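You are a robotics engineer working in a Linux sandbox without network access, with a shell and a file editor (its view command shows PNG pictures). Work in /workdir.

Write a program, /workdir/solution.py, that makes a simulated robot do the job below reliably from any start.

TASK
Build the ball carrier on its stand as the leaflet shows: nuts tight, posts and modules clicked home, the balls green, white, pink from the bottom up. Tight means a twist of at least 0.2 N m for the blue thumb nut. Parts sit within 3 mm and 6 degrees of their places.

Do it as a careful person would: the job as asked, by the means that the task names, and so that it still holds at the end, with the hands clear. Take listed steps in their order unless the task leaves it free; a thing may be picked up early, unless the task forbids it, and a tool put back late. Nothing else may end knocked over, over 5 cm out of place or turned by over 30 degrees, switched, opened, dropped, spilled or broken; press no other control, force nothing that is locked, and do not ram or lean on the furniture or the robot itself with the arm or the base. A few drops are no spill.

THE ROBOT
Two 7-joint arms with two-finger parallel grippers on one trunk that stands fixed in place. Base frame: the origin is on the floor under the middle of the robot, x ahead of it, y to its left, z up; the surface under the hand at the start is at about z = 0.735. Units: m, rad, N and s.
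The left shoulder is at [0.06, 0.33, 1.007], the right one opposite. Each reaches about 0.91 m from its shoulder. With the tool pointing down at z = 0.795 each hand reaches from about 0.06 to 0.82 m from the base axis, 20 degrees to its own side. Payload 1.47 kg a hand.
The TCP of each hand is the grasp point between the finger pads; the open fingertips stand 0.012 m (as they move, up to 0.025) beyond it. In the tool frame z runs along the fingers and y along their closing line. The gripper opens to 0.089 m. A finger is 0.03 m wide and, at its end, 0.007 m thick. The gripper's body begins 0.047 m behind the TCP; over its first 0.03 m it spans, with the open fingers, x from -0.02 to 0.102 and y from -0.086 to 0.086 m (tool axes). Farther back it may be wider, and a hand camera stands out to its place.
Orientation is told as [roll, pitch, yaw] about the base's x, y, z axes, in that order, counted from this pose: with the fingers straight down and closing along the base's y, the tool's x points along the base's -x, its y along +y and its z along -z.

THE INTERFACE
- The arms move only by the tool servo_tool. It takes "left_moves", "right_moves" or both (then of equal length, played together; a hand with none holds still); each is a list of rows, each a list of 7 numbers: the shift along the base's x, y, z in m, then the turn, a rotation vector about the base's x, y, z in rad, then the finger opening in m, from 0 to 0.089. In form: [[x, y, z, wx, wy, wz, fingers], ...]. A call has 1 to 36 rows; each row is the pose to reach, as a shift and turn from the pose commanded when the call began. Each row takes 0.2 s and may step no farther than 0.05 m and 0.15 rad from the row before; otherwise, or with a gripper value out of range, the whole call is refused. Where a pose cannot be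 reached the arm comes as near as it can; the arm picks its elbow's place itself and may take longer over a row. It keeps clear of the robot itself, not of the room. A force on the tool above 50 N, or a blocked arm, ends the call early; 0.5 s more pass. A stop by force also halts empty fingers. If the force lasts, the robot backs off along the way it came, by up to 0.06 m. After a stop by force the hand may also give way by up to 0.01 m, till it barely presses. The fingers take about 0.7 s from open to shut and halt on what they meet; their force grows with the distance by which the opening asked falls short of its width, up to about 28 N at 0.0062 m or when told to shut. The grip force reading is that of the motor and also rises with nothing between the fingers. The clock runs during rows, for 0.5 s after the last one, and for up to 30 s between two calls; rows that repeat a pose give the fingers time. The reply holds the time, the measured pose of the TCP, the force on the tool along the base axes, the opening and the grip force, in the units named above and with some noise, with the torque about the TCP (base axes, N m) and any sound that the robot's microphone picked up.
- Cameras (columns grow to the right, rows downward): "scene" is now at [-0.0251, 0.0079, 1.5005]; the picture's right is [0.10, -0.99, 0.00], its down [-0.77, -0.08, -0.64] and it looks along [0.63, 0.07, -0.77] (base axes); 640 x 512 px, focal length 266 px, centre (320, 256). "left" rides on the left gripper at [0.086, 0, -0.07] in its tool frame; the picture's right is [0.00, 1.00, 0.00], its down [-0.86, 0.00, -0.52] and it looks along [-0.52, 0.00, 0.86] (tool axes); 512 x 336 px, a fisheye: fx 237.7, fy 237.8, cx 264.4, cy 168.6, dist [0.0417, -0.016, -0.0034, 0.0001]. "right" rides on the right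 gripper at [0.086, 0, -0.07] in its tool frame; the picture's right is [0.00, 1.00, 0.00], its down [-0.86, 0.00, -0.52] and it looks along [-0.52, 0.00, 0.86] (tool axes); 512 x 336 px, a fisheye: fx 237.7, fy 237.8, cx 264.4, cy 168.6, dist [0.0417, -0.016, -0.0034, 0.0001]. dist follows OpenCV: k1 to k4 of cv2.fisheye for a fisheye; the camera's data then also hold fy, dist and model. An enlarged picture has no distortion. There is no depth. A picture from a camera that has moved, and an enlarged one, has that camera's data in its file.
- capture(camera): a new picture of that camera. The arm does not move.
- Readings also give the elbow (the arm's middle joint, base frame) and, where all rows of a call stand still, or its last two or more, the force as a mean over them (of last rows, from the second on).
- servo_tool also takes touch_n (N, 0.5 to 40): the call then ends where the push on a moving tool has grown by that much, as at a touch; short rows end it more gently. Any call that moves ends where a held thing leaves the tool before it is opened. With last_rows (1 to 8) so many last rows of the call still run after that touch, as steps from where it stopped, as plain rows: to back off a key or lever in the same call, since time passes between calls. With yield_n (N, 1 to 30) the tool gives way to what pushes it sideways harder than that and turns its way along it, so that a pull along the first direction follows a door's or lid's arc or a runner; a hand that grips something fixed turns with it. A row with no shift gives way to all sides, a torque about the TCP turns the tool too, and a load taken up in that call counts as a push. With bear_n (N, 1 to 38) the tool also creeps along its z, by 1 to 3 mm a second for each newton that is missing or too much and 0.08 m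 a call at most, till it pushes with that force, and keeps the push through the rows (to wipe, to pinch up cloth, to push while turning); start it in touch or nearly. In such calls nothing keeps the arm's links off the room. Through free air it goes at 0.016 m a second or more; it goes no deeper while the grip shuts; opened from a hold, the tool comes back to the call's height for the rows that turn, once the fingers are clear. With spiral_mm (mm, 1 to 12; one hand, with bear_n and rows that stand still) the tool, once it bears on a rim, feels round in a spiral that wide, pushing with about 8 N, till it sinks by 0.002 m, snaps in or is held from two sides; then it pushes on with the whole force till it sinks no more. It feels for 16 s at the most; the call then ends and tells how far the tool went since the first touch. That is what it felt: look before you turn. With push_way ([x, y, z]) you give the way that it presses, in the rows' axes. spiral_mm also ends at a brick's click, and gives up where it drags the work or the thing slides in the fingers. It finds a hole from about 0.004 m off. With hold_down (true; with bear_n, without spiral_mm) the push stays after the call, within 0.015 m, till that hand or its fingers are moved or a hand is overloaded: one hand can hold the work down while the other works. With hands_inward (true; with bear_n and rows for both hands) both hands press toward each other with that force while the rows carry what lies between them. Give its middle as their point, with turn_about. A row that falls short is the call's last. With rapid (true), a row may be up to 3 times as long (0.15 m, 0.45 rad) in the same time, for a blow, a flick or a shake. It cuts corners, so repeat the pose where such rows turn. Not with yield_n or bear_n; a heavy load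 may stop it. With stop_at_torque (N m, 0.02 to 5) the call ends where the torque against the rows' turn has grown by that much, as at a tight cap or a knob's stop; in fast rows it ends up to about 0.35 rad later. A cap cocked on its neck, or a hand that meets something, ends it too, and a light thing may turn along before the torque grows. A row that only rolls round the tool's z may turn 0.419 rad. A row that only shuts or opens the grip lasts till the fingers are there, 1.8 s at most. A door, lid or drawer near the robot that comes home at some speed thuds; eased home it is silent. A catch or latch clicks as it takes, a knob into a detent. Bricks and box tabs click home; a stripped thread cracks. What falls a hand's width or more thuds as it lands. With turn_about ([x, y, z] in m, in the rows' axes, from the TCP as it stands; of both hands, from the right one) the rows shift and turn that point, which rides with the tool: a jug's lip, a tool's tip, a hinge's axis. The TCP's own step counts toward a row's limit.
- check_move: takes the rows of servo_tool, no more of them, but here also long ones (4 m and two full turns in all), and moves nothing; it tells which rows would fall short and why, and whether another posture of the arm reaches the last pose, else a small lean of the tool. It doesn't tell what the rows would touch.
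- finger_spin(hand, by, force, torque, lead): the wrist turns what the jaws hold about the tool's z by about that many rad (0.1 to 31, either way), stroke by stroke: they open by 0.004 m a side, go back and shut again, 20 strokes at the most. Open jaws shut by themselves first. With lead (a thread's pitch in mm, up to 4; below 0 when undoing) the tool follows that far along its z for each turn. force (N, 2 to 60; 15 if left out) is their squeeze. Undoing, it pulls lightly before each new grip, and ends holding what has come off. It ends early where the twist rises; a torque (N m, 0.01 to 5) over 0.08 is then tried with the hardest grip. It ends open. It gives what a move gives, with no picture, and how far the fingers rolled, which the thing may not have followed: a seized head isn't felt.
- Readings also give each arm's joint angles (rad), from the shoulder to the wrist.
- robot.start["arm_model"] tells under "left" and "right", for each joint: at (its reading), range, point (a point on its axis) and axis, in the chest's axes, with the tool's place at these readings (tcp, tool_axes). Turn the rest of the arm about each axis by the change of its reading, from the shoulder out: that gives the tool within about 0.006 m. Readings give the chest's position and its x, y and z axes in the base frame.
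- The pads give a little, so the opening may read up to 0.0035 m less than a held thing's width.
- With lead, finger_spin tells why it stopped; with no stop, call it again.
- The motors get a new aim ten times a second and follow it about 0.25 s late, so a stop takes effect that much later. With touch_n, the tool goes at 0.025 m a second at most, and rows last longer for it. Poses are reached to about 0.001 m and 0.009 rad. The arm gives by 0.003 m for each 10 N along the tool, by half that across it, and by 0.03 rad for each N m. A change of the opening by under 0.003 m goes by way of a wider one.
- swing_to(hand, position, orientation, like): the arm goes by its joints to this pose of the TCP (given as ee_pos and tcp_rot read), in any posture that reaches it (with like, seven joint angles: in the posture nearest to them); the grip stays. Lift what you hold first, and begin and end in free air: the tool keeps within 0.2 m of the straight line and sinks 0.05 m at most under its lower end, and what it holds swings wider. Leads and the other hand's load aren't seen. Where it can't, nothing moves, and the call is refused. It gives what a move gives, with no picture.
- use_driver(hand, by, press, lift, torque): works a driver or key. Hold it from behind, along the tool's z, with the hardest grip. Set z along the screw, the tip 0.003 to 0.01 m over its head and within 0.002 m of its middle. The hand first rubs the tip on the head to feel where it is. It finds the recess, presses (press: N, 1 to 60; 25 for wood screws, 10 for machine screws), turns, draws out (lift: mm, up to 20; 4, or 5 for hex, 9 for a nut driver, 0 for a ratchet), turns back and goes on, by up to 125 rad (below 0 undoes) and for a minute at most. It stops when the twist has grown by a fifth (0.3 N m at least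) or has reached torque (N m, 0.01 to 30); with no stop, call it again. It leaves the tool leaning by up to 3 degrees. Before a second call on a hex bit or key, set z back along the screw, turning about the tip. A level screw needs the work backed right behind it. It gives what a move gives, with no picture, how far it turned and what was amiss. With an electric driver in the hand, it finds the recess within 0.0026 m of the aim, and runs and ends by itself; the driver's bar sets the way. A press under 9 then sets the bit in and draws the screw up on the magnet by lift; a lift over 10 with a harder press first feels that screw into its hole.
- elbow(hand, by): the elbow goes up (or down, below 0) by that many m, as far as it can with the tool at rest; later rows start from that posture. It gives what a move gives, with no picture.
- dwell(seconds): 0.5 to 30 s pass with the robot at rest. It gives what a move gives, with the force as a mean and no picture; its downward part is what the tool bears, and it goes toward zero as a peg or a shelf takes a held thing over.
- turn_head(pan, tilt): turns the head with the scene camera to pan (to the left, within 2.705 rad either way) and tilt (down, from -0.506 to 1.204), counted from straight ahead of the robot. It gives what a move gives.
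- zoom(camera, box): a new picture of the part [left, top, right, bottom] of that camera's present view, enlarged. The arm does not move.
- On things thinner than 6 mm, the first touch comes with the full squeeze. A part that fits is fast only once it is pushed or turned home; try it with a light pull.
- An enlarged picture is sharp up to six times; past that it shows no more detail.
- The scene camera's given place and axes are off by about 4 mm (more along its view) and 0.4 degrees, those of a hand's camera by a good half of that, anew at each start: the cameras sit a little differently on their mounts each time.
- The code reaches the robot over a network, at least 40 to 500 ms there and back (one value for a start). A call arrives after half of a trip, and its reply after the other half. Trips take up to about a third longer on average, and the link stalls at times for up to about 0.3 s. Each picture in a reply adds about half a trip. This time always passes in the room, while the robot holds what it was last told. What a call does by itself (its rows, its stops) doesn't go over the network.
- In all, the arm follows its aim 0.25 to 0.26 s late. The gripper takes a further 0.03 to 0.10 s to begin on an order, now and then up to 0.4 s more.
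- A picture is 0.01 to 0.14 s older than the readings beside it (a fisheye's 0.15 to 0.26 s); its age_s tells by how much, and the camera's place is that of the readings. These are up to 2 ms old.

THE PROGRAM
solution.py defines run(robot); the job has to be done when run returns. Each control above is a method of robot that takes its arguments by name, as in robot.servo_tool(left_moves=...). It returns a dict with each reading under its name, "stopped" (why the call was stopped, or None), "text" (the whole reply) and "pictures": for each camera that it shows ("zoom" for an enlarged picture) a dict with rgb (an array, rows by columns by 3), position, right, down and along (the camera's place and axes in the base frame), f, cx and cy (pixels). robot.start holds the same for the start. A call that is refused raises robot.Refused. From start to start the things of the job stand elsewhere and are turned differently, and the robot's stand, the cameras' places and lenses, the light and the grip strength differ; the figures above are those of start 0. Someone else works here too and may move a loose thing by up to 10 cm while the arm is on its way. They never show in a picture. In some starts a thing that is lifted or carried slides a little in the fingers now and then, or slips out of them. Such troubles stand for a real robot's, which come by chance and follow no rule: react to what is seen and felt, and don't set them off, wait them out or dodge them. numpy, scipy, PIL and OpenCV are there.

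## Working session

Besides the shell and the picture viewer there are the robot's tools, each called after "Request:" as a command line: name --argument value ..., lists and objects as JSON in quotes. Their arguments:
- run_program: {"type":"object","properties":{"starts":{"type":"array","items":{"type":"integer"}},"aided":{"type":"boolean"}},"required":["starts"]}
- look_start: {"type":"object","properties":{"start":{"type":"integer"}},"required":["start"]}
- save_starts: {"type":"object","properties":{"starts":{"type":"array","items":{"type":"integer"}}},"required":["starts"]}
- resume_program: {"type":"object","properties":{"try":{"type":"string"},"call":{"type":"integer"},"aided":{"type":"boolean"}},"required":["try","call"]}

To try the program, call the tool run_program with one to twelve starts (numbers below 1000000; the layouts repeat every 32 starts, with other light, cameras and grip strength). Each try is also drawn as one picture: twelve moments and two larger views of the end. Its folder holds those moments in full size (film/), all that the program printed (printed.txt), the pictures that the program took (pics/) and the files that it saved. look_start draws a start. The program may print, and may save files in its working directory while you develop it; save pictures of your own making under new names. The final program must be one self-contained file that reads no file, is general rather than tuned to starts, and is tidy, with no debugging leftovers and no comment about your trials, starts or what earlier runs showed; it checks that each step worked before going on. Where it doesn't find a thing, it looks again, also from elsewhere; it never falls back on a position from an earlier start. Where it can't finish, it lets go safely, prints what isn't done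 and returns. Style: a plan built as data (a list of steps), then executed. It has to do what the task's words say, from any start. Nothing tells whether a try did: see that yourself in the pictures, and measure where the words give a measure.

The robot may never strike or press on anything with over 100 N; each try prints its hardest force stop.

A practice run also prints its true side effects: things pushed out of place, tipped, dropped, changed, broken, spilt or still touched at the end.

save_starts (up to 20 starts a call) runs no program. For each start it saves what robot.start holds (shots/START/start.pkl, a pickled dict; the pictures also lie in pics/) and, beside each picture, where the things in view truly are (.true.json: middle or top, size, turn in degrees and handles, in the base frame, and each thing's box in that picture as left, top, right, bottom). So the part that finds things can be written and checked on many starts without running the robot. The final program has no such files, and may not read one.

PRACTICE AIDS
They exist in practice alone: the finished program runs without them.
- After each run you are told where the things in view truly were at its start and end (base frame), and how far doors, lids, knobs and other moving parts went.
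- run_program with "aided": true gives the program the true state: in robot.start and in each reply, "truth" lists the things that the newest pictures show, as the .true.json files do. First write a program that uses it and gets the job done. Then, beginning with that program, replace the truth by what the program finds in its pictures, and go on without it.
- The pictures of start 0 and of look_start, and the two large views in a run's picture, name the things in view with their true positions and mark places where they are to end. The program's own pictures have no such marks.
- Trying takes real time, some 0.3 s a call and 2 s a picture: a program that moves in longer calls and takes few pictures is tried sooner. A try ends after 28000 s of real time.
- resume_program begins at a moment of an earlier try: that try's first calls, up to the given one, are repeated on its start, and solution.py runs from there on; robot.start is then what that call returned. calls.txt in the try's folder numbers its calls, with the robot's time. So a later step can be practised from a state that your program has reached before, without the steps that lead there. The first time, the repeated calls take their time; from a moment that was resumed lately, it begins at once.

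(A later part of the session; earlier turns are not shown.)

View /tmp/m.png

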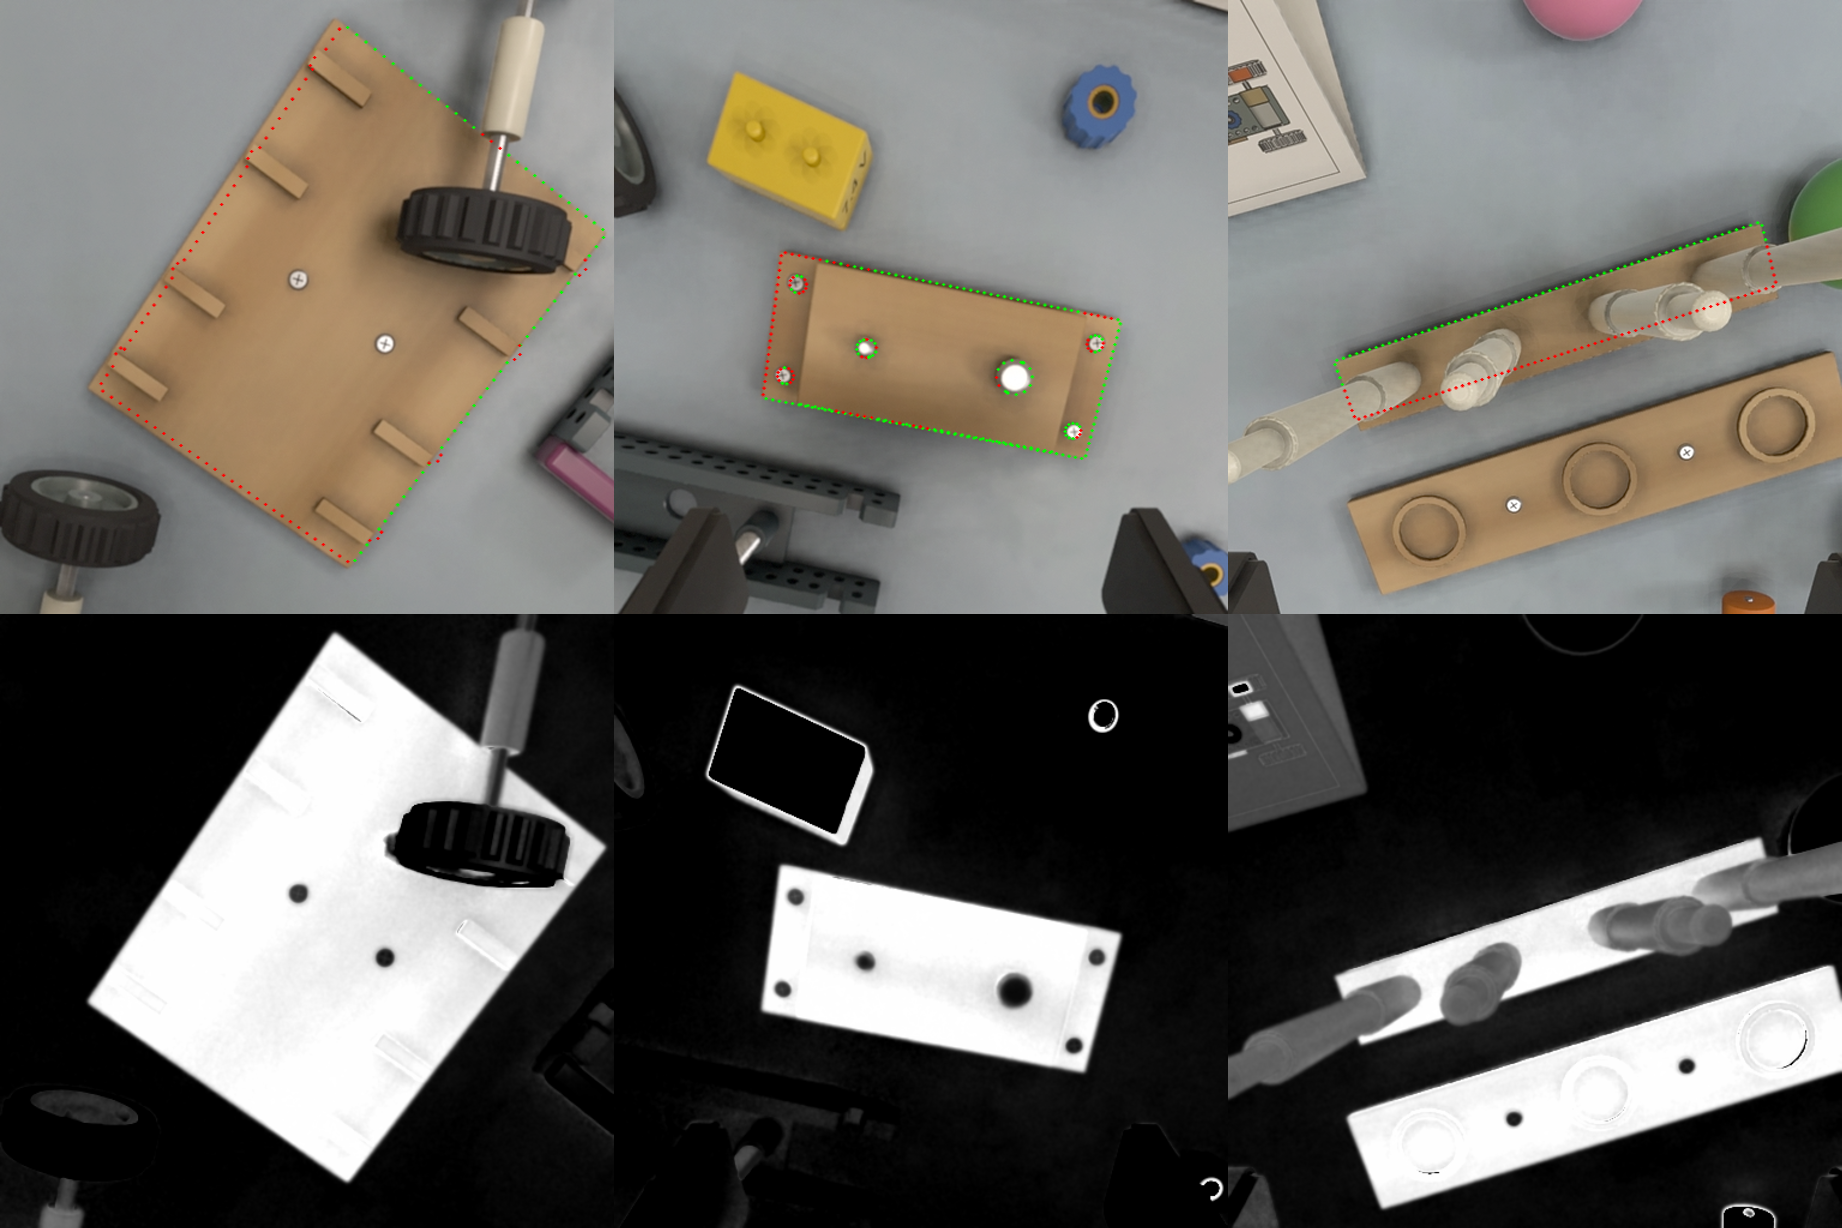

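```bash
cd /workdir && ls && wc -l src/*.py dev/*.py && cat src/10_geometry.py src/20_parts.py
```

```text
__pycache__
dev
pics
runs
shots
solution.py
src
start0
  221 src/10_geometry.py
  108 src/20_parts.py
  230 src/30_vision.py
   69 src/35_search.py
  202 src/40_arm.py
  221 src/50_world.py
   30 src/60_plan.py
  221 src/70_eyes.py
   39 dev/common.py
   22 dev/devlog.py
   28 dev/e1.py
   21 dev/geo.py
   33 dev/models.py
    9 dev/mont.py
   30 dev/orth.py
   19 dev/r_data.py
    6 dev/r_survey.py
   14 dev/t1.py
   30 dev/t2.py
   11 dev/t3.py
   10 dev/t4.py
   22 dev/t5.py
   24 dev/t6.py
   25 dev/t7.py
   39 dev/t8.py
   13 dev/t9.py
   50 dev/xlib.py
   39 dev/xlib2.py
 1786 total
from dataclasses import dataclass, replace
from functools import cached_property, lru_cache
from itertools import product

import cv2
import numpy as np
from scipy.spatial.transform import Rotation

MM = 0.001
TABLE_Z = 0.735
UP = np.array([0.0, 0.0, 1.0])


# ---------------------------------------------------------------- geometry

def pose(position=(0, 0, 0), yaw=0.0, rotation=None):
    """A 4x4 pose from a position and either a yaw or a rotation matrix."""
    result = np.eye(4)
    result[:3, :3] = turn(UP * yaw) if rotation is None else rotation
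    result[:3, 3] = position
    return result


def turn(rotation_vector):
    return Rotation.from_rotvec(rotation_vector).as_matrix()


def turn_between(start, end):
    """The rotation vector (base axes) that takes one pose's axes to another's."""
    return Rotation.from_matrix(end[:3, :3] @ start[:3, :3].T).as_rotvec()


def moved(start, shift=(0, 0, 0), rotation_vector=(0, 0, 0)):
    """A pose shifted, and turned about its own origin, in base axes."""
    return pose(start[:3, 3] + shift, rotation=turn(rotation_vector) @ start[:3, :3])


def apply(frame, points):
    return np.asarray(points) @ frame[:3, :3].T + frame[:3, 3]


def inverse(frame):
    return pose(-frame[:3, :3].T @ frame[:3, 3], rotation=frame[:3, :3].T)


def yaw_of(frame):
    return np.arctan2(frame[1, 0], frame[0, 0])


def length(vectors):
    return np.linalg.norm(vectors, axis=-1)


def unit(vectors):
    return vectors / np.maximum(length(vectors), 1e-12)[..., None]


def dot(a, b):
    return np.sum(a * b, axis=-1)


def wrap(angle, period=2 * np.pi):
    return (angle + period / 2) % period - period / 2


# ------------------------------------------------------------------ shapes

AXES = {"z": np.eye(3), "y": turn([-np.pi / 2, 0, 0]), "x": turn([0, np.pi / 2, 0])}


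@dataclass
class Solid:
    """A block with rounded corners and rims. Rods, rings and balls are special cases.

    One without thickness is a mark: a patch of colour on a face. One without a
    colour hides things and is in the way, but its outline is not looked for.
    """
    colour: str
    frame: np.ndarray
    half: np.ndarray
    corner: float = 0.0
    rim: float = 0.0
    bore: float = 0.0


def block(colour, centre, size, corner=0.0, rim=0.0, degrees=(0, 0, 0)):
    """A block, turned by a rotation vector in degrees; all other measures are in mm."""
    return Solid(colour, pose(np.multiply(centre, MM), rotation=turn(np.radians(degrees))),
                 np.multiply(size, MM / 2), corner * MM, rim * MM)


def rod(colour, centre, diameter, height, axis="z", rim=0.0, bore=0.0):
    """A cylinder or ring; all measures are in mm."""
    return Solid(colour, pose(np.multiply(centre, MM), rotation=AXES[axis]),
                 np.multiply([diameter, diameter, height], MM / 2),
                 diameter * MM / 2, rim * MM, bore * MM / 2)


def contour(half_x, half_y, corner, pitch):
    """Points and outward normals round a rounded rectangle."""
    points, normals = [], []
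    inner = np.array([half_x - corner, half_y - corner, 0.0])
    for quarter in range(4):
        out, ahead = turn(UP * quarter * np.pi / 2).T[:2]
        side = abs(inner @ ahead)
        for t in spread(2 * side, pitch):
            points.append(out * (abs(inner @ out) + corner) + ahead * side * t)
            normals.append(out)
        for t in spread(corner * np.pi / 2, pitch, 3 * (corner > 2 * MM)):
            normal = turn(UP * (t + 1) * np.pi / 4) @ out
            points.append(inner * np.sign(np.round(out + ahead)) + normal * corner)
            normals.append(normal)
    return np.reshape(points, (-1, 3)), np.reshape(normals, (-1, 3))


def spread(span, pitch, least=0):
    """Evenly spaced values in (-1, 1), one for each pitch of the span."""
    count = max(least, int(span / pitch + 0.47))
    return (2 * np.arange(count) + 1) / max(count, 1) - 1


def solid_edges(solid, pitch):
    """Samples on a solid's edges: core point, tangent, both faces' normals, rounding."""
    a, b, h = solid.half
    rims = [(*contour(a, b, solid.corner, pitch), solid.rim)]
    if solid.bore:
        points, normals = contour(solid.bore, solid.bore, solid.bore, pitch)
        rims.append((points, -normals, 0.0))
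    edges = []
    for points, normals, rounding in rims:
        for side in (1, -1) if h else (1,):
            for point, normal in zip(points, normals):
                core = point - rounding * normal + UP * side * (h - rounding)
                edges.append((core, np.cross(UP, normal), UP * side, normal, rounding))
    for sx, sy in ((1, 1), (1, -1), (-1, 1), (-1, -1)):
        for t in spread(2 * (h - solid.rim), pitch):
            core = [sx * (a - solid.corner), sy * (b - solid.corner), t * (h - solid.rim)]
            edges.append((core, UP, [sx, 0, 0], [0, sy, 0], solid.corner))
    axes = solid.frame[:3, :3]
    return [(apply(solid.frame, core), axes @ tangent, axes @ first, axes @ second,
             rounding, solid.colour, h == 0) for core, tangent, first, second, rounding in edges]


def solid_skin(solid, pitch):
    """Points all over a solid's outside."""
    lines = [np.linspace(-half, half, int(2 * half / pitch) + 2) for half in solid.half]
    points = np.stack(np.meshgrid(*lines), -1).reshape(-1, 3)
    points = points[np.any(np.abs(points) >= solid.half, 1)]
    for rounding, axes in ((solid.corner, [1, 1, 0]), (solid.rim, [1, 1, 1])):
        core = np.where(axes, np.clip(points, rounding - solid.half, solid.half - rounding), points)
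        points = core + unit(points - core) * np.minimum(length(points - core), rounding)[:, None]
    return apply(solid.frame, points[length(points[:, :2]) >= solid.bore])


class Shape:
    """A rigid thing made of solids: gives distances to it, and samples of its edges and skin."""

    def __init__(self, solids, pitch=2.5):
        self.pitch = pitch * MM
        self.solids = [s for s in solids if s.half[2] > 0]
        self.frames = np.array([inverse(s.frame) for s in self.solids])
        self.halves = np.array([s.half for s in self.solids])
        self.corners, self.rims, self.bores = np.array(
            [(s.corner, s.rim, s.bore) for s in self.solids]).T
        self.solid_colours = np.array([s.colour for s in self.solids])
        boxes = np.array([apply(s.frame, list(product((-1, 1), repeat=3)) * s.half) for s in self.solids])
        self.lows, self.highs, self.hull = boxes.min(1), boxes.max(1), boxes.reshape(-1, 3)
        self.low, self.high = self.hull.min(0), self.hull.max(0)
        self.middle = (self.low + self.high) / 2
        self.radius = length(self.hull - self.middle).max()
        edges = [e for s in solids if s.colour for e in solid_edges(s, self.pitch)]
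        self.edges = [np.array(column) for column in zip(*edges)]

    @cached_property
    def skin(self):
        return np.vstack([solid_skin(solid, max(self.pitch, 4 * MM)) for solid in self.solids])

    def distances(self, points):
        """Signed distance from each point (shape frame) to each solid."""
        local = np.tensordot(points, self.frames[:, :3, :3], (-1, -1)) + self.frames[:, :3, 3]
        x = np.abs(local[..., 0]) - self.halves[:, 0] + self.corners
        y = np.abs(local[..., 1]) - self.halves[:, 1] + self.corners
        flat = quadrant_distance(x, y) - self.corners
        if self.bores.any():
            inside = self.bores - np.hypot(local[..., 0], local[..., 1])
            flat = np.where(self.bores > 0, np.maximum(flat, inside), flat)
        z = np.abs(local[..., 2]) - self.halves[:, 2]
        return quadrant_distance(flat + self.rims, z + self.rims) - self.rims

    def gap(self, frame, points, enough):
        """The distance to the nearest of the points, told only up to what is enough."""
        local = apply(inverse(frame), points)
        near = local[within(local, self.low - enough, self.high + enough)]
        near = near[within(near[:, None], self.lows - enough, self.highs + enough).any(1)]
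        return self.distances(near).min(initial=enough)

    def struck(self, frame, starts, directions):
        """For each ray the index of the solid that it meets first, or -1."""
        starts = apply(inverse(frame), starts)
        directions = directions @ frame[:3, :3]
        nearest = dot(self.middle - starts, directions)
        miss = length(starts + nearest[:, None] * directions - self.middle)
        along = np.maximum(nearest - self.radius, 0.0)
        result = np.full(len(starts), -1)
        live = np.flatnonzero((miss < self.radius) & (nearest > -self.radius))
        while len(live):
            gaps = self.distances(starts[live] + along[live, None] * directions[live])
            gap = gaps.min(1)
            result[live[gap < 0]] = gaps.argmin(1)[gap < 0]
            along[live] += np.maximum(gap, 2 * MM)
            live = live[(gap >= 0) & (along[live] < nearest[live] + self.radius)]
        return result


def within(points, low, high):
    inside = (points > low) & (points < high)
    return inside[..., 0] & inside[..., 1] & inside[..., 2]


def quadrant_distance(x, y):
    return np.hypot(np.maximum(x, 0), np.maximum(y, 0)) + np.minimum(np.maximum(x, y), 0)
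# ------------------------------------------------------------------- parts
# Measures are in mm. Each frame has its origin under the part's middle; on the
# carrier, x runs from the bumper to the tail.

BOTH = (-1, 1)
SQUARE = [(a * 26, b * 26) for a in BOTH for b in BOTH]      # the rack's posts
RACK_X = -20
STUDS_X = (-70, 70)
AXLES_X = (-110, 110)


def ring_frame(colour, hole):
    return Shape([rod(colour, (0, 0, 5), 64.4, 10, bore=55)]
                 + [rod(colour, (x, y, 5), 18.5, 10, bore=hole) for x, y in SQUARE])


def ball(colour):
    return Shape([rod(colour, (0, 0, 26), 52, 52, rim=26)])


SHAPES = {
    "chassis": Shape(
        [block("purple", (-136, 0, 11), (12, 54, 17), 2, 2), block("dark", (0, 0, 2), (164, 38, 4)),
         rod("not dark", (30.5, 0, 4), 13, 0)]
        + [block("dark", (0, side * 23, 12), (260, 8, 24)) for side in BOTH]
        + [rod("dark", (x, 0, 11), 14, 22) for x in STUDS_X]
        + [rod("not dark", (x, 0, 33.8), 7.8, 23.6, rim=0.8) for x in STUDS_X], 3.5),
    "wheelset": Shape(
        [rod("cream", (0, 0, 27.5), 14, 34, "y"), rod("", (0, 0, 27.5), 6, 116, "y")]
        + [rod("dark", (0, side * 48, 27.5), diameter, width, "y")
           for side in BOTH for diameter, width in ((55.6, 12), (51, 18.4))], 3),
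    "deck": Shape(
        [block("grey", (0, 0, 5), (260, 54, 10), 4), block("grey", (RACK_X, 0, 5), (70, 70, 10), 4)]
        + [rod("dark", (x, side * 20, 10), 5.5, 0)
           for x in (-100, -90, -80, -70, -60, 60, 70, 80, 90) for side in BOTH]
        + [rod("dark", (RACK_X + x, y, 10), 9, 0) for x, y in SQUARE]
        + [rod("dark", (x, 0, 10), 9.3, 0) for x in STUDS_X]
        + [rod("dark", (x, side * y, 12.1), 6, 8.2, rim=1.5)
           for x, y in ((-116, 8), (38, 16), (110, 12)) for side in BOTH], 3.5),
    "nut": Shape([rod("blue", (0, 0, 7), 25.6, 14, rim=0.7), rod("brass", (0, 0, 14), 12, 0)], 1.2),
    "headlamp": Shape([block("red", (0, 0, 15), (21, 29.1, 30), 2, 2),
                       rod("not red", (-15, 0, 18), 19, 8, "x")], 1.6),
    "motor": Shape(
        [rod("white", (0, -7.3, 22.2), 23.8, 31.4, "y"), rod("brass", (0, 18.2, 22.2), 24.6, 19.6, "y"),
         rod("orange", (0, 47.3, 22.2), 23, 13.6, "y", rim=0.5), rod("", (0, 34, 22.2), 4, 14, "y"),
         rod("dark", (0, -25.3, 22.2), 20, 4.6, "y"), block("dark", (0, 0, 3.8), (23, 39, 7.6), 1, 1),
         block("", (0, 0, 10), (17, 35, 7))], 2),
    "battery": Shape([block("yellow", (0, 0, 12), (34, 52, 24), 1.5, 1.5)]
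                     + [rod("yellow", (0, side * 12, 25), 6, 10, rim=2) for side in BOTH], 2),
    "receiver": Shape([block("pale", (0, 0, 11), (34, 48, 22), 1.5, 1.5),
                       block("teal", (0, 0, 22), (24, 16, 0))], 2),
    "post": Shape([rod("", (0, 0, -4), 8, 9), rod("cream", (0, 0, 35), 15.2, 70),
                   rod("cream", (0, 0, 111), 11.8, 82), rod("cream", (0, 0, 163.5), 7.1, 23, rim=1.5)], 3),
    "teal frame": ring_frame("teal", 13.4),
    "purple frame": ring_frame("purple", 8.2),
    "green ball": ball("green"),
    "white ball": ball("white"),
    "pink ball": ball("pink"),
    "cross": Shape([rod("orange", (0, 0, 12), 17.7, 24, rim=2)]
                   + [rod("orange", (x, y, 3), 17.6, 6, bore=8.3) for x, y in SQUARE]
                   + [block("orange", (0, 0, 3), (65, 17.6, 6), degrees=UP * side * 45) for side in BOTH]),
    "stand": Shape([block("wood", (0, 0, 2), (150, 64, 4)), block("wood", (0, 0, 11), (110, 56, 22)),
                    rod("not wood", (-30, 0, 26.4), 7, 8.8, rim=1),
                    rod("not wood", (30, 0, 26.4), 13.2, 8.8, rim=1)]
                   + [rod("not wood", (a * 66, b * 20, 5), 7.2, 0) for a in BOTH for b in BOTH], 3),
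    "post holder": Shape([block("wood", (0, 0, 7.5), (190, 27, 15))], 3),
    "ball tray": Shape([block("wood", (0, 0, 2), (230, 46, 4))]
                       + [rod("wood", (x, 0, 6), 34, 4, bore=27) for x in (-82, 0, 82)], 4),
    "wheel tray": Shape([block("wood", (0, 0, 2), (157, 120, 4))]
                        + [block("wood", (x, side * 50, 6), (5, 22, 4))
                           for x in (-63, -25, 25, 63) for side in BOTH], 4),
    "gear": Shape([rod("purple", (0, 0, 5), 62, 10), rod("purple", (0, 0, 13), 22, 26)], 3),
    "leaflet": Shape([block("white", (76, 0, 131), (2, 420, 300), degrees=(0, 30, 0)),
                      block("", (112, 0, 60), (80, 410, 120))], 8),
}

# How often a thing looks the same in a full turn; 0 for one that is round.
FOLDS = {"chassis": 1, "deck": 1, "headlamp": 1, "motor": 1, "stand": 1, "leaflet": 1,
         "wheelset": 2, "battery": 2, "receiver": 2, "post holder": 2, "ball tray": 2, "wheel tray": 2,
         "teal frame": 4, "purple frame": 4, "cross": 4}


@dataclass(frozen=True)
class Grip:
    """Where the jaws take a part; measures are in mm in its frame, angles in degrees."""
    middle: tuple           # of the contact
    width: float
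    depth: float            # of the fingertips beyond the middle
    floor: float            # no corner of a finger goes lower
    yaws: tuple             # of the tool; at 0 the jaws close along y
    rolls: tuple = (0,)     # about an axis round which the part is the same


ALONG_Y, ALONG_X, ANY_WAY = (0, 180), (90, 270), tuple(range(0, 360, 15))
GRIPS = {
    "chassis": [Grip((x, 0, 14), 54, depth, 3, ALONG_Y) for depth in (10, 3) for x in (-5, -25, 15)],
    "wheelset": [Grip((0, 0, 27.5), 14, 6, 14, ALONG_X, (0, -15, 15, -30, 30, -45, 45))],
    "deck": [Grip((x, 0, 6.5), width, 5, 1.3, ALONG_Y) for x, width in ((-1, 70), (-22, 70), (35, 54))],
    "nut": [Grip((0, 0, 8.5), 25.6, 6, 2.5, ANY_WAY)],
    "headlamp": [Grip((0, 0, 18), 29.1, 12, 4, ALONG_Y)],
    "motor": [Grip((0, 3, 22), 24, 10, 10, ALONG_X)],
    "battery": [Grip((0, 0, 14), 52, 10, 3, ALONG_Y), Grip((0, 0, 14), 34, 10, 3, ALONG_X)],
    "receiver": [Grip((0, 0, 13), 48, 9, 3, ALONG_Y), Grip((0, 0, 13), 34, 9, 3, ALONG_X)],
    "post": [Grip((0, 0, 130), 11.8, 20, 0, ANY_WAY)],
    "cross": [Grip((0, 0, 16), 17.7, 8, 7.5, ANY_WAY)],
    **{f"{colour} frame": [Grip((0, 0, 6.5), 64.4, 5, 1.3, ALONG_Y + ALONG_X)] for colour in ("teal", "purple")},
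    **{f"{colour} ball": [Grip((0, 0, 26), 52, 8, 12, ANY_WAY)] for colour in ("green", "white", "pink")},
}
```

```bash
cd /workdir && cat src/30_vision.py src/35_search.py
```

```text
# ------------------------------------------------------------------ vision

# Warmth (log red/blue) and greenness of each colour, counted from the bench top's own,
# and the range of its brightness as a multiple of the bench top's.
COLOURS = {
    "yellow": (1.30, 0.42, 0.3, 9), "orange": (1.35, 0.02, 0.3, 9), "red": (1.10, -0.40, 0.2, 9),
    "purple": (0.30, -0.43, 0.1, 0.85), "pink": (0.41, -0.31, 0.55, 9),
    "green": (0.25, 0.44, 0.2, 9), "teal": (-0.28, 0.28, 0.15, 9), "blue": (-0.60, -0.03, 0.15, 9),
    "wood": (0.70, 0.06, 0.3, 9), "brass": (0.62, 0.13, 0.3, 9), "cream": (0.26, 0.025, 0.55, 9),
    "white": (0.18, 0.0, 0.6, 9), "pale": (0.19, 0.06, 0.5, 9), "grey": (0.12, 0.05, 0.5, 9),
}
GREEN_WEIGHT = 1.5


class View:
    """A picture, with its camera's pose (right, down, along) corrected for the mount's error."""

    def __init__(self, picture, mount=None, bench=None):
        self.picture = picture
        axes = np.column_stack([picture["right"], picture["down"], picture["along"]])
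        self.given = pose(picture["position"], rotation=Rotation.from_matrix(axes).as_matrix())
        self.remount(np.eye(4) if mount is None else mount)
        self.rgb = cv2.GaussianBlur(picture["rgb"].astype(np.float32), (0, 0), 0.7) + 8
        self.bench = self.bench_colour() if bench is None else bench
        self.fields = {}
        self.jaws = []

    def remount(self, mount):
        self.frame = self.given @ mount
        self.eye = self.frame[:3, 3]

    def bench_colour(self):
        """The colour of the bench top, which is the bluish part of a wide picture."""
        pixels = self.rgb[::4, ::4].reshape(-1, 3)
        pixels = pixels[pixels.mean(1) > 0.55 * np.percentile(pixels.mean(1), 80)]
        blueness = pixels[:, 2] / pixels[:, 0]
        low, high = np.percentile(blueness, [72, 92])
        return np.median(pixels[(blueness >= low) & (blueness <= high)], axis=0)

    def project(self, points):
        """Pixel coordinates of points in the base frame."""
        picture = self.picture
        local = (points - self.eye) @ self.frame[:3, :3]
        scale = 1 / np.maximum(local[..., 2], 1e-6)
        if picture.get("model") == "fisheye":
            off = np.maximum(length(local[..., :2]), 1e-9)
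            angle = np.arctan2(off, local[..., 2])
            scale = angle * np.polyval([*picture["dist"][::-1], 1], angle ** 2) / off
        focal = [picture["f"], picture.get("fy", picture["f"])]
        return local[..., :2] * scale[..., None] * focal + [picture["cx"], picture["cy"]]

    def shows(self, points, border=2):
        pixels = self.project(points)
        size = np.array(self.rgb.shape[1::-1])
        return np.all((pixels > border) & (pixels < size - border), axis=-1)

    def covered(self, points, others):
        """Which of the points fall on the other things in the picture."""
        mask = np.zeros(self.rgb.shape[:2], np.uint8)
        for shape, frame in others:
            for solid in shape.solids:
                skin = apply(frame, solid_skin(solid, max(solid.half) / 3))
                if not solid.bore and self.shows(skin).any():
                    cv2.fillConvexPoly(mask, cv2.convexHull(self.project(skin).astype(np.int32)), 1)
        return cv2.remap(mask, self.project(points).astype(np.float32), None, cv2.INTER_NEAREST) > 0

    def pixel_size(self, point):
        return length(point - self.eye) / self.picture["f"]

    def field(self, colour, blur=0):
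        """How much each pixel looks like the colour, from 0 to 1."""
        if (colour, blur) not in self.fields:
            self.fields[colour, blur] = (cv2.GaussianBlur(self.field(colour), (0, 0), blur) if blur
                                         else likeness(self.rgb / self.bench, colour))
        return self.fields[colour, blur]

    def sample(self, colours, points, blur=0):
        """The fields' values at the points, whose first axis goes with the colours."""
        pixels = (self.project(points) - 0.5).astype(np.float32).reshape(len(points), -1, 2)
        values = np.zeros(pixels.shape[:2], np.float32)
        for colour in set(colours):
            rows = colours == colour
            values[rows] = cv2.remap(self.field(colour, blur), pixels[rows], None,
                                     cv2.INTER_LINEAR, borderMode=cv2.BORDER_REPLICATE)
        return values.reshape(points.shape[:-1])


def likeness(relative, colour):
    if colour.startswith("not "):
        return 1 - likeness(relative, colour[4:])
    bright = relative.mean(-1)
    red, green, blue = np.moveaxis(np.log(relative), -1, 0)
    warm, greenish = red - blue, GREEN_WEIGHT * (green - (red + blue) / 2)
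    if colour == "dark":
        return (np.clip((0.85 - bright) / 0.55, 0, 1)
                * np.clip((0.55 - np.hypot(warm, greenish)) / 0.2, 0, 1)).astype(np.float32)
    a, b, darkest, brightest = COLOURS[colour]
    b *= GREEN_WEIGHT
    strength = np.hypot(a, b)
    along = (warm * a + greenish * b) / strength
    aside = (warm * b - greenish * a) / (0.3 * np.maximum(along, strength) + 0.03)
    result = np.clip(along / strength, 0, 1) * np.exp(-aside ** 4)
    result *= np.clip((1.45 * strength + 0.15 - along) / 0.1, 0, 1)
    result *= np.clip((bright - darkest) / 0.1, 0, 1) * np.clip((brightest - bright) / 0.2, 0, 1)
    return result.astype(np.float32)


def outline(view, shape, frame, others=()):
    """Points, outward normals and colours of the edges of a shape that a view should show."""
    cores, tangents, first, second, rounding, colours, marks = shape.edges
    cores = apply(frame, cores)
    tangents, first, second = (v @ frame[:3, :3].T for v in (tangents, first, second))
    rays = unit(cores - view.eye)
    normals = unit(np.cross(tangents, rays))
    normals *= np.sign(dot(normals, np.where(marks[:, None], second, first + second)))[:, None]
    points = cores + rounding[:, None] * normals
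    keep = np.where(marks, dot(first, rays) < -0.2, dot(first, rays) * dot(second, rays) < 0)
    keep &= view.shows(points, 5)
    points, normals, rays, colours, marks = (v[keep] for v in (points, normals, rays, colours, marks))
    beside = points + np.where(marks[:, None], -1.5 * rays, 0.8 * normals) * MM
    keep = shape.struck(frame, beside, -rays) < 0
    behind = shape.struck(frame, beside, rays)
    keep &= marks | (behind < 0) | (shape.solid_colours[behind] != colours)
    for other, other_frame in [*others, *view.jaws]:
        keep[keep] = other.struck(other_frame, (beside - 2 * MM * rays)[keep], -rays[keep]) < 0
    return points[keep], normals[keep], colours[keep]


def edge_offsets(view, points, normals, colours, reach):
    """How far along each normal the colour ends in the picture, and how clearly."""
    step = max(0.7 * view.pixel_size(points.mean(0)), 0.1 * MM)
    count = int(reach / step) + 2
    gap = max(2, int(round(0.35 * MM / step)))
    offsets = np.arange(-count - gap, count + gap + 1) * step
    values = view.sample(colours, points[:, None] + offsets[:, None] * normals[:, None])
    drops = sum(values[:, gap - k:-gap - k] - np.roll(values, -k, 1)[:, gap:-gap]
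                for k in range(1, gap + 1)) / gap
    offsets = offsets[gap:-gap]
    best = np.argmax(drops * (1 - 0.4 * (offsets / offsets[-1]) ** 2), axis=1)
    inner = np.clip(best, 1, len(offsets) - 2)
    before, peak, after = (drops[np.arange(len(points)), inner + k] for k in (-1, 0, 1))
    shift = np.clip((before - after) / np.minimum(2 * (before - 2 * peak + after), -1e-6), -1, 1)
    return offsets[inner] + shift * step, np.clip((peak - 0.06) / 0.12, 0, 1) * (best == inner)


def robust_step(jacobian, offsets, weights, scale, spread_of, away):
    """Least squares that ignores outliers, with each unknown held to its prior by spread_of."""
    prior = np.diag((0.3 * MM / np.asarray(spread_of)) ** 2)
    step = np.zeros(len(prior))
    for widen in (3, 2, 1.4, 1, 1):
        trust = weights * np.clip(1 - ((offsets - jacobian @ step) / (scale * widen)) ** 2, 0, 1) ** 2
        step = np.linalg.solve(jacobian.T @ (trust[:, None] * jacobian) + prior,
                               jacobian.T @ (trust * offsets) - prior @ away)
    return step


LYING = (1, 1, 1e-5, 1e-5, 1e-5, 1)      # how freely a fit may shift and turn a thing


def fit(views, shape, start, freedom=LYING, others=(), reaches=(3, 2, 1.2, 1.2), axes=np.eye(3)):
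    """Refine a pose against the views' edges. Gives it with the share of edges that agree.

    freedom holds the spread allowed along and about the given axes.
    """
    frame, away = start, np.zeros(6)
    for reach in reaches:
        rows, offsets, weights, tolerance = [], [], [], 0.5 * MM
        for view in views:
            points, normals, colours = outline(view, shape, frame, others)
            if len(points):
                found, clear = edge_offsets(view, points, normals, colours, reach * MM)
                rows.append(np.hstack([normals @ axes, np.cross(points - frame[:3, 3], normals) @ axes]))
                offsets.append(found)
                weights.append(clear)
                tolerance = max(tolerance, view.pixel_size(frame[:3, 3]))
        if sum(map(len, rows)) < 12:
            return start, 0.0
        rows, offsets, weights = map(np.concatenate, (rows, offsets, weights))
        step = robust_step(rows, offsets, weights, max(reach * MM / 2, tolerance), freedom, away)
        frame, away = moved(frame, axes @ step[:3], axes @ step[3:]), away + step
    return frame, float(np.mean(weights * (np.abs(offsets - rows @ step) < tolerance)))


def match(view, shape, guess, shift, yaws=(0.0,), others=(), grain=None):
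    """Try a shape at shifts and yaws round a guess; gives the best pose and its score."""
    grain = grain or max(shift / 9, 1.3 * view.pixel_size(guess[:3, 3]))
    blur = round(0.6 * grain / view.pixel_size(guess[:3, 3]) * 2) / 2
    line = np.arange(-np.ceil(shift / grain), np.ceil(shift / grain) + 1) * grain
    shifts = np.stack(np.meshgrid(line, line, [0.0]), -1).reshape(-1, 3)
    best = guess, 0.0
    for yaw in yaws:
        frame = moved(guess, rotation_vector=UP * yaw)
        points, normals, colours = outline(view, shape, frame, others)
        if len(points) < 12:
            continue
        few = slice(None, None, len(points) // 160 + 1)
        points, normals, colours = points[few, None] + shifts, normals[few, None], colours[few]
        drops = (view.sample(colours, points - grain * normals, blur)
                 - view.sample(colours, points + grain * normals, blur))
        scores = np.clip(drops, -0.2, 0.5).mean(0) * 2
        if scores.max() > best[1]:
            best = moved(frame, shifts[scores.argmax()]), float(scores.max())
    return best


def calibrate(views, shape, start, others=()):
    """The error of a camera's mount, from views of one level thing from several sides."""
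    mount, frame, away = np.eye(4), start, np.zeros(9)
    spread_of = [1, 1, 1] + [5 * MM] * 3 + [0.01] * 3
    own = [fit([view], shape, match(view, shape, start, 9 * MM, np.radians([-2, 0, 2]), others)[0],
               (1, 1, 3 * MM, 1e-5, 1e-5, 1), others)[0] for view in views]
    for stage in range(5):
        rows, offsets, weights = [], [], []
        for view, own_frame in zip(views, own):
            seen_at = own_frame if stage == 0 else frame
            points, normals, colours = outline(view, shape, seen_at, others)
            found, clear = edge_offsets(view, points, normals, colours, 1.2 * MM)
            modelled = apply(frame @ inverse(seen_at), points)
            axes = view.frame[:3, :3]
            rows.append(np.hstack([normals[:, :2], np.cross(points - frame[:3, 3], normals)[:, 2:],
                                   -normals @ axes, -np.cross(points - view.eye, normals) @ axes]))
            offsets.append(found + dot(points - modelled, normals))
            weights.append(clear)
        rows, offsets, weights = map(np.concatenate, (rows, offsets, weights))
        step = robust_step(rows, offsets, weights, (6 if stage == 0 else 0.6) * MM, spread_of, away)
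        frame, away = moved(frame, [*step[:2], 0], UP * step[2]), away + step
        mount = mount @ pose(step[3:6], rotation=turn(step[6:]))
        for view in views:
            view.remount(mount)
    return mount, frame, float(np.mean(weights * (np.abs(offsets - rows @ step) < 0.5 * MM)))
def stitched(left, right):
    """One picture from two overlapping enlargements of the same view."""
    offset = left["cx"] - right["cx"]
    height, width = left["rgb"].shape[:2]
    rgb = cv2.warpAffine(right["rgb"].astype(np.float32), np.float32([[1, 0, offset], [0, 1, 0]]),
                         (int(width + offset), height), flags=cv2.INTER_CUBIC)
    overlap = slice(int(offset) + 2, width)
    rgb *= left["rgb"][:, overlap].mean() / rgb[:, overlap].mean()
    seam = int(width + offset) // 2
    rgb[:, :seam] = left["rgb"][:, :seam]
    return dict(left, rgb=np.clip(rgb, 0, 255))


def level_grid(centre, half_spans, grain):
    xs, ys = (np.arange(-int(half / grain), int(half / grain) + 1) * grain for half in half_spans)
    return centre + np.stack(np.meshgrid(xs, ys, [0.0], indexing="ij"), -1)[:, :, 0]


def stencils(view, shape, frame, grain):
    """For each colour, where a shape shows it and where it should end, on the level of its middle."""
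    patch = level_grid(apply(frame, shape.middle), [1.3 * shape.radius + 4 * grain] * 2, grain)
    rays = unit(patch - view.eye).reshape(-1, 3)
    struck = shape.struck(frame, np.broadcast_to(view.eye, rays.shape), rays).reshape(patch.shape[:2])
    insides = {colour: (struck >= 0) & (shape.solid_colours[struck] == colour)
               for colour in set(shape.solid_colours) if colour and not colour.startswith("not ")}
    rims = {colour: (cv2.dilate(inside.astype(np.uint8), np.ones((7, 7))) > 0) & (struck < 0)
            for colour, inside in insides.items()}
    inner, outer = (max(1, sum(mask.sum() for mask in masks.values())) for masks in (insides, rims))
    return {colour: (insides[colour] / inner - 0.8 * rims[colour] / outer).astype(np.float32)
            for colour in insides}


def search(view, name, centre, half_spans, others=(), count=4):
    """The likeliest poses of a thing lying in an area, best first, each with a score from 0 to 1."""
    shape, folds = SHAPES[name], FOLDS.get(name, 0)
    grain = float(np.clip(shape.radius / 14, 2 * MM, 8 * MM))
    centre = np.array([*centre[:2], TABLE_Z])
    grid = level_grid(centre + UP * shape.middle[2], half_spans, grain)
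    open_to_view = view.shows(grid) & ~view.covered(grid, others)
    pitch = np.pi / (8 if shape.radius < 0.06 else 20)
    yaws = np.arange(0, 2 * np.pi / folds, pitch) if folds else [0.0]
    fields, scores = {}, []
    for yaw in yaws:
        total = 0
        for colour, stencil in stencils(view, shape, pose(centre, yaw), grain).items():
            if colour not in fields:
                fields[colour] = view.sample(np.full(len(grid), colour), grid, 1) * open_to_view
            total = total + cv2.filter2D(fields[colour], -1, stencil, borderType=cv2.BORDER_CONSTANT)
        scores.append(total)
    best_yaw, scores = np.argmax(scores, 0), np.max(scores, 0)
    peaks = np.argwhere((scores >= cv2.dilate(scores, np.ones((11, 11)))) & (scores > 0.12))
    found = []
    for cell in sorted(map(tuple, peaks), key=lambda cell: -scores[cell])[:count]:
        tries = []
        for yaw in yaws[best_yaw[cell]] + np.array([0, np.pi] if folds == 1 else [0]):
            guess = pose(grid[cell] - turn(UP * yaw) @ shape.middle, yaw)
            tries.append(locate(view, name, guess, 4 * grain, pitch, others))
        frame, share = max(tries, key=lambda tried: tried[1])
        found.append((frame, float(np.sqrt(share * scores[cell]))))
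    return sorted(found, key=lambda one: -one[1])


def locate(view, name, guess, shift, angle, others=(), freedom=LYING):
    """The pose of a thing that lies within that shift and angle of a guess, and how well it fits."""
    shape = SHAPES[name]
    yaws = angle * spread(1, 1, 5) if name in FOLDS else [0]
    guess = match(view, shape, guess, shift, yaws, others)[0]
    reach = max(view.pixel_size(guess[:3, 3]) / MM, 0.8)
    return fit([view], shape, guess, freedom, others, np.array([3.5, 2.2, 1.5, 1.5]) * reach)
```

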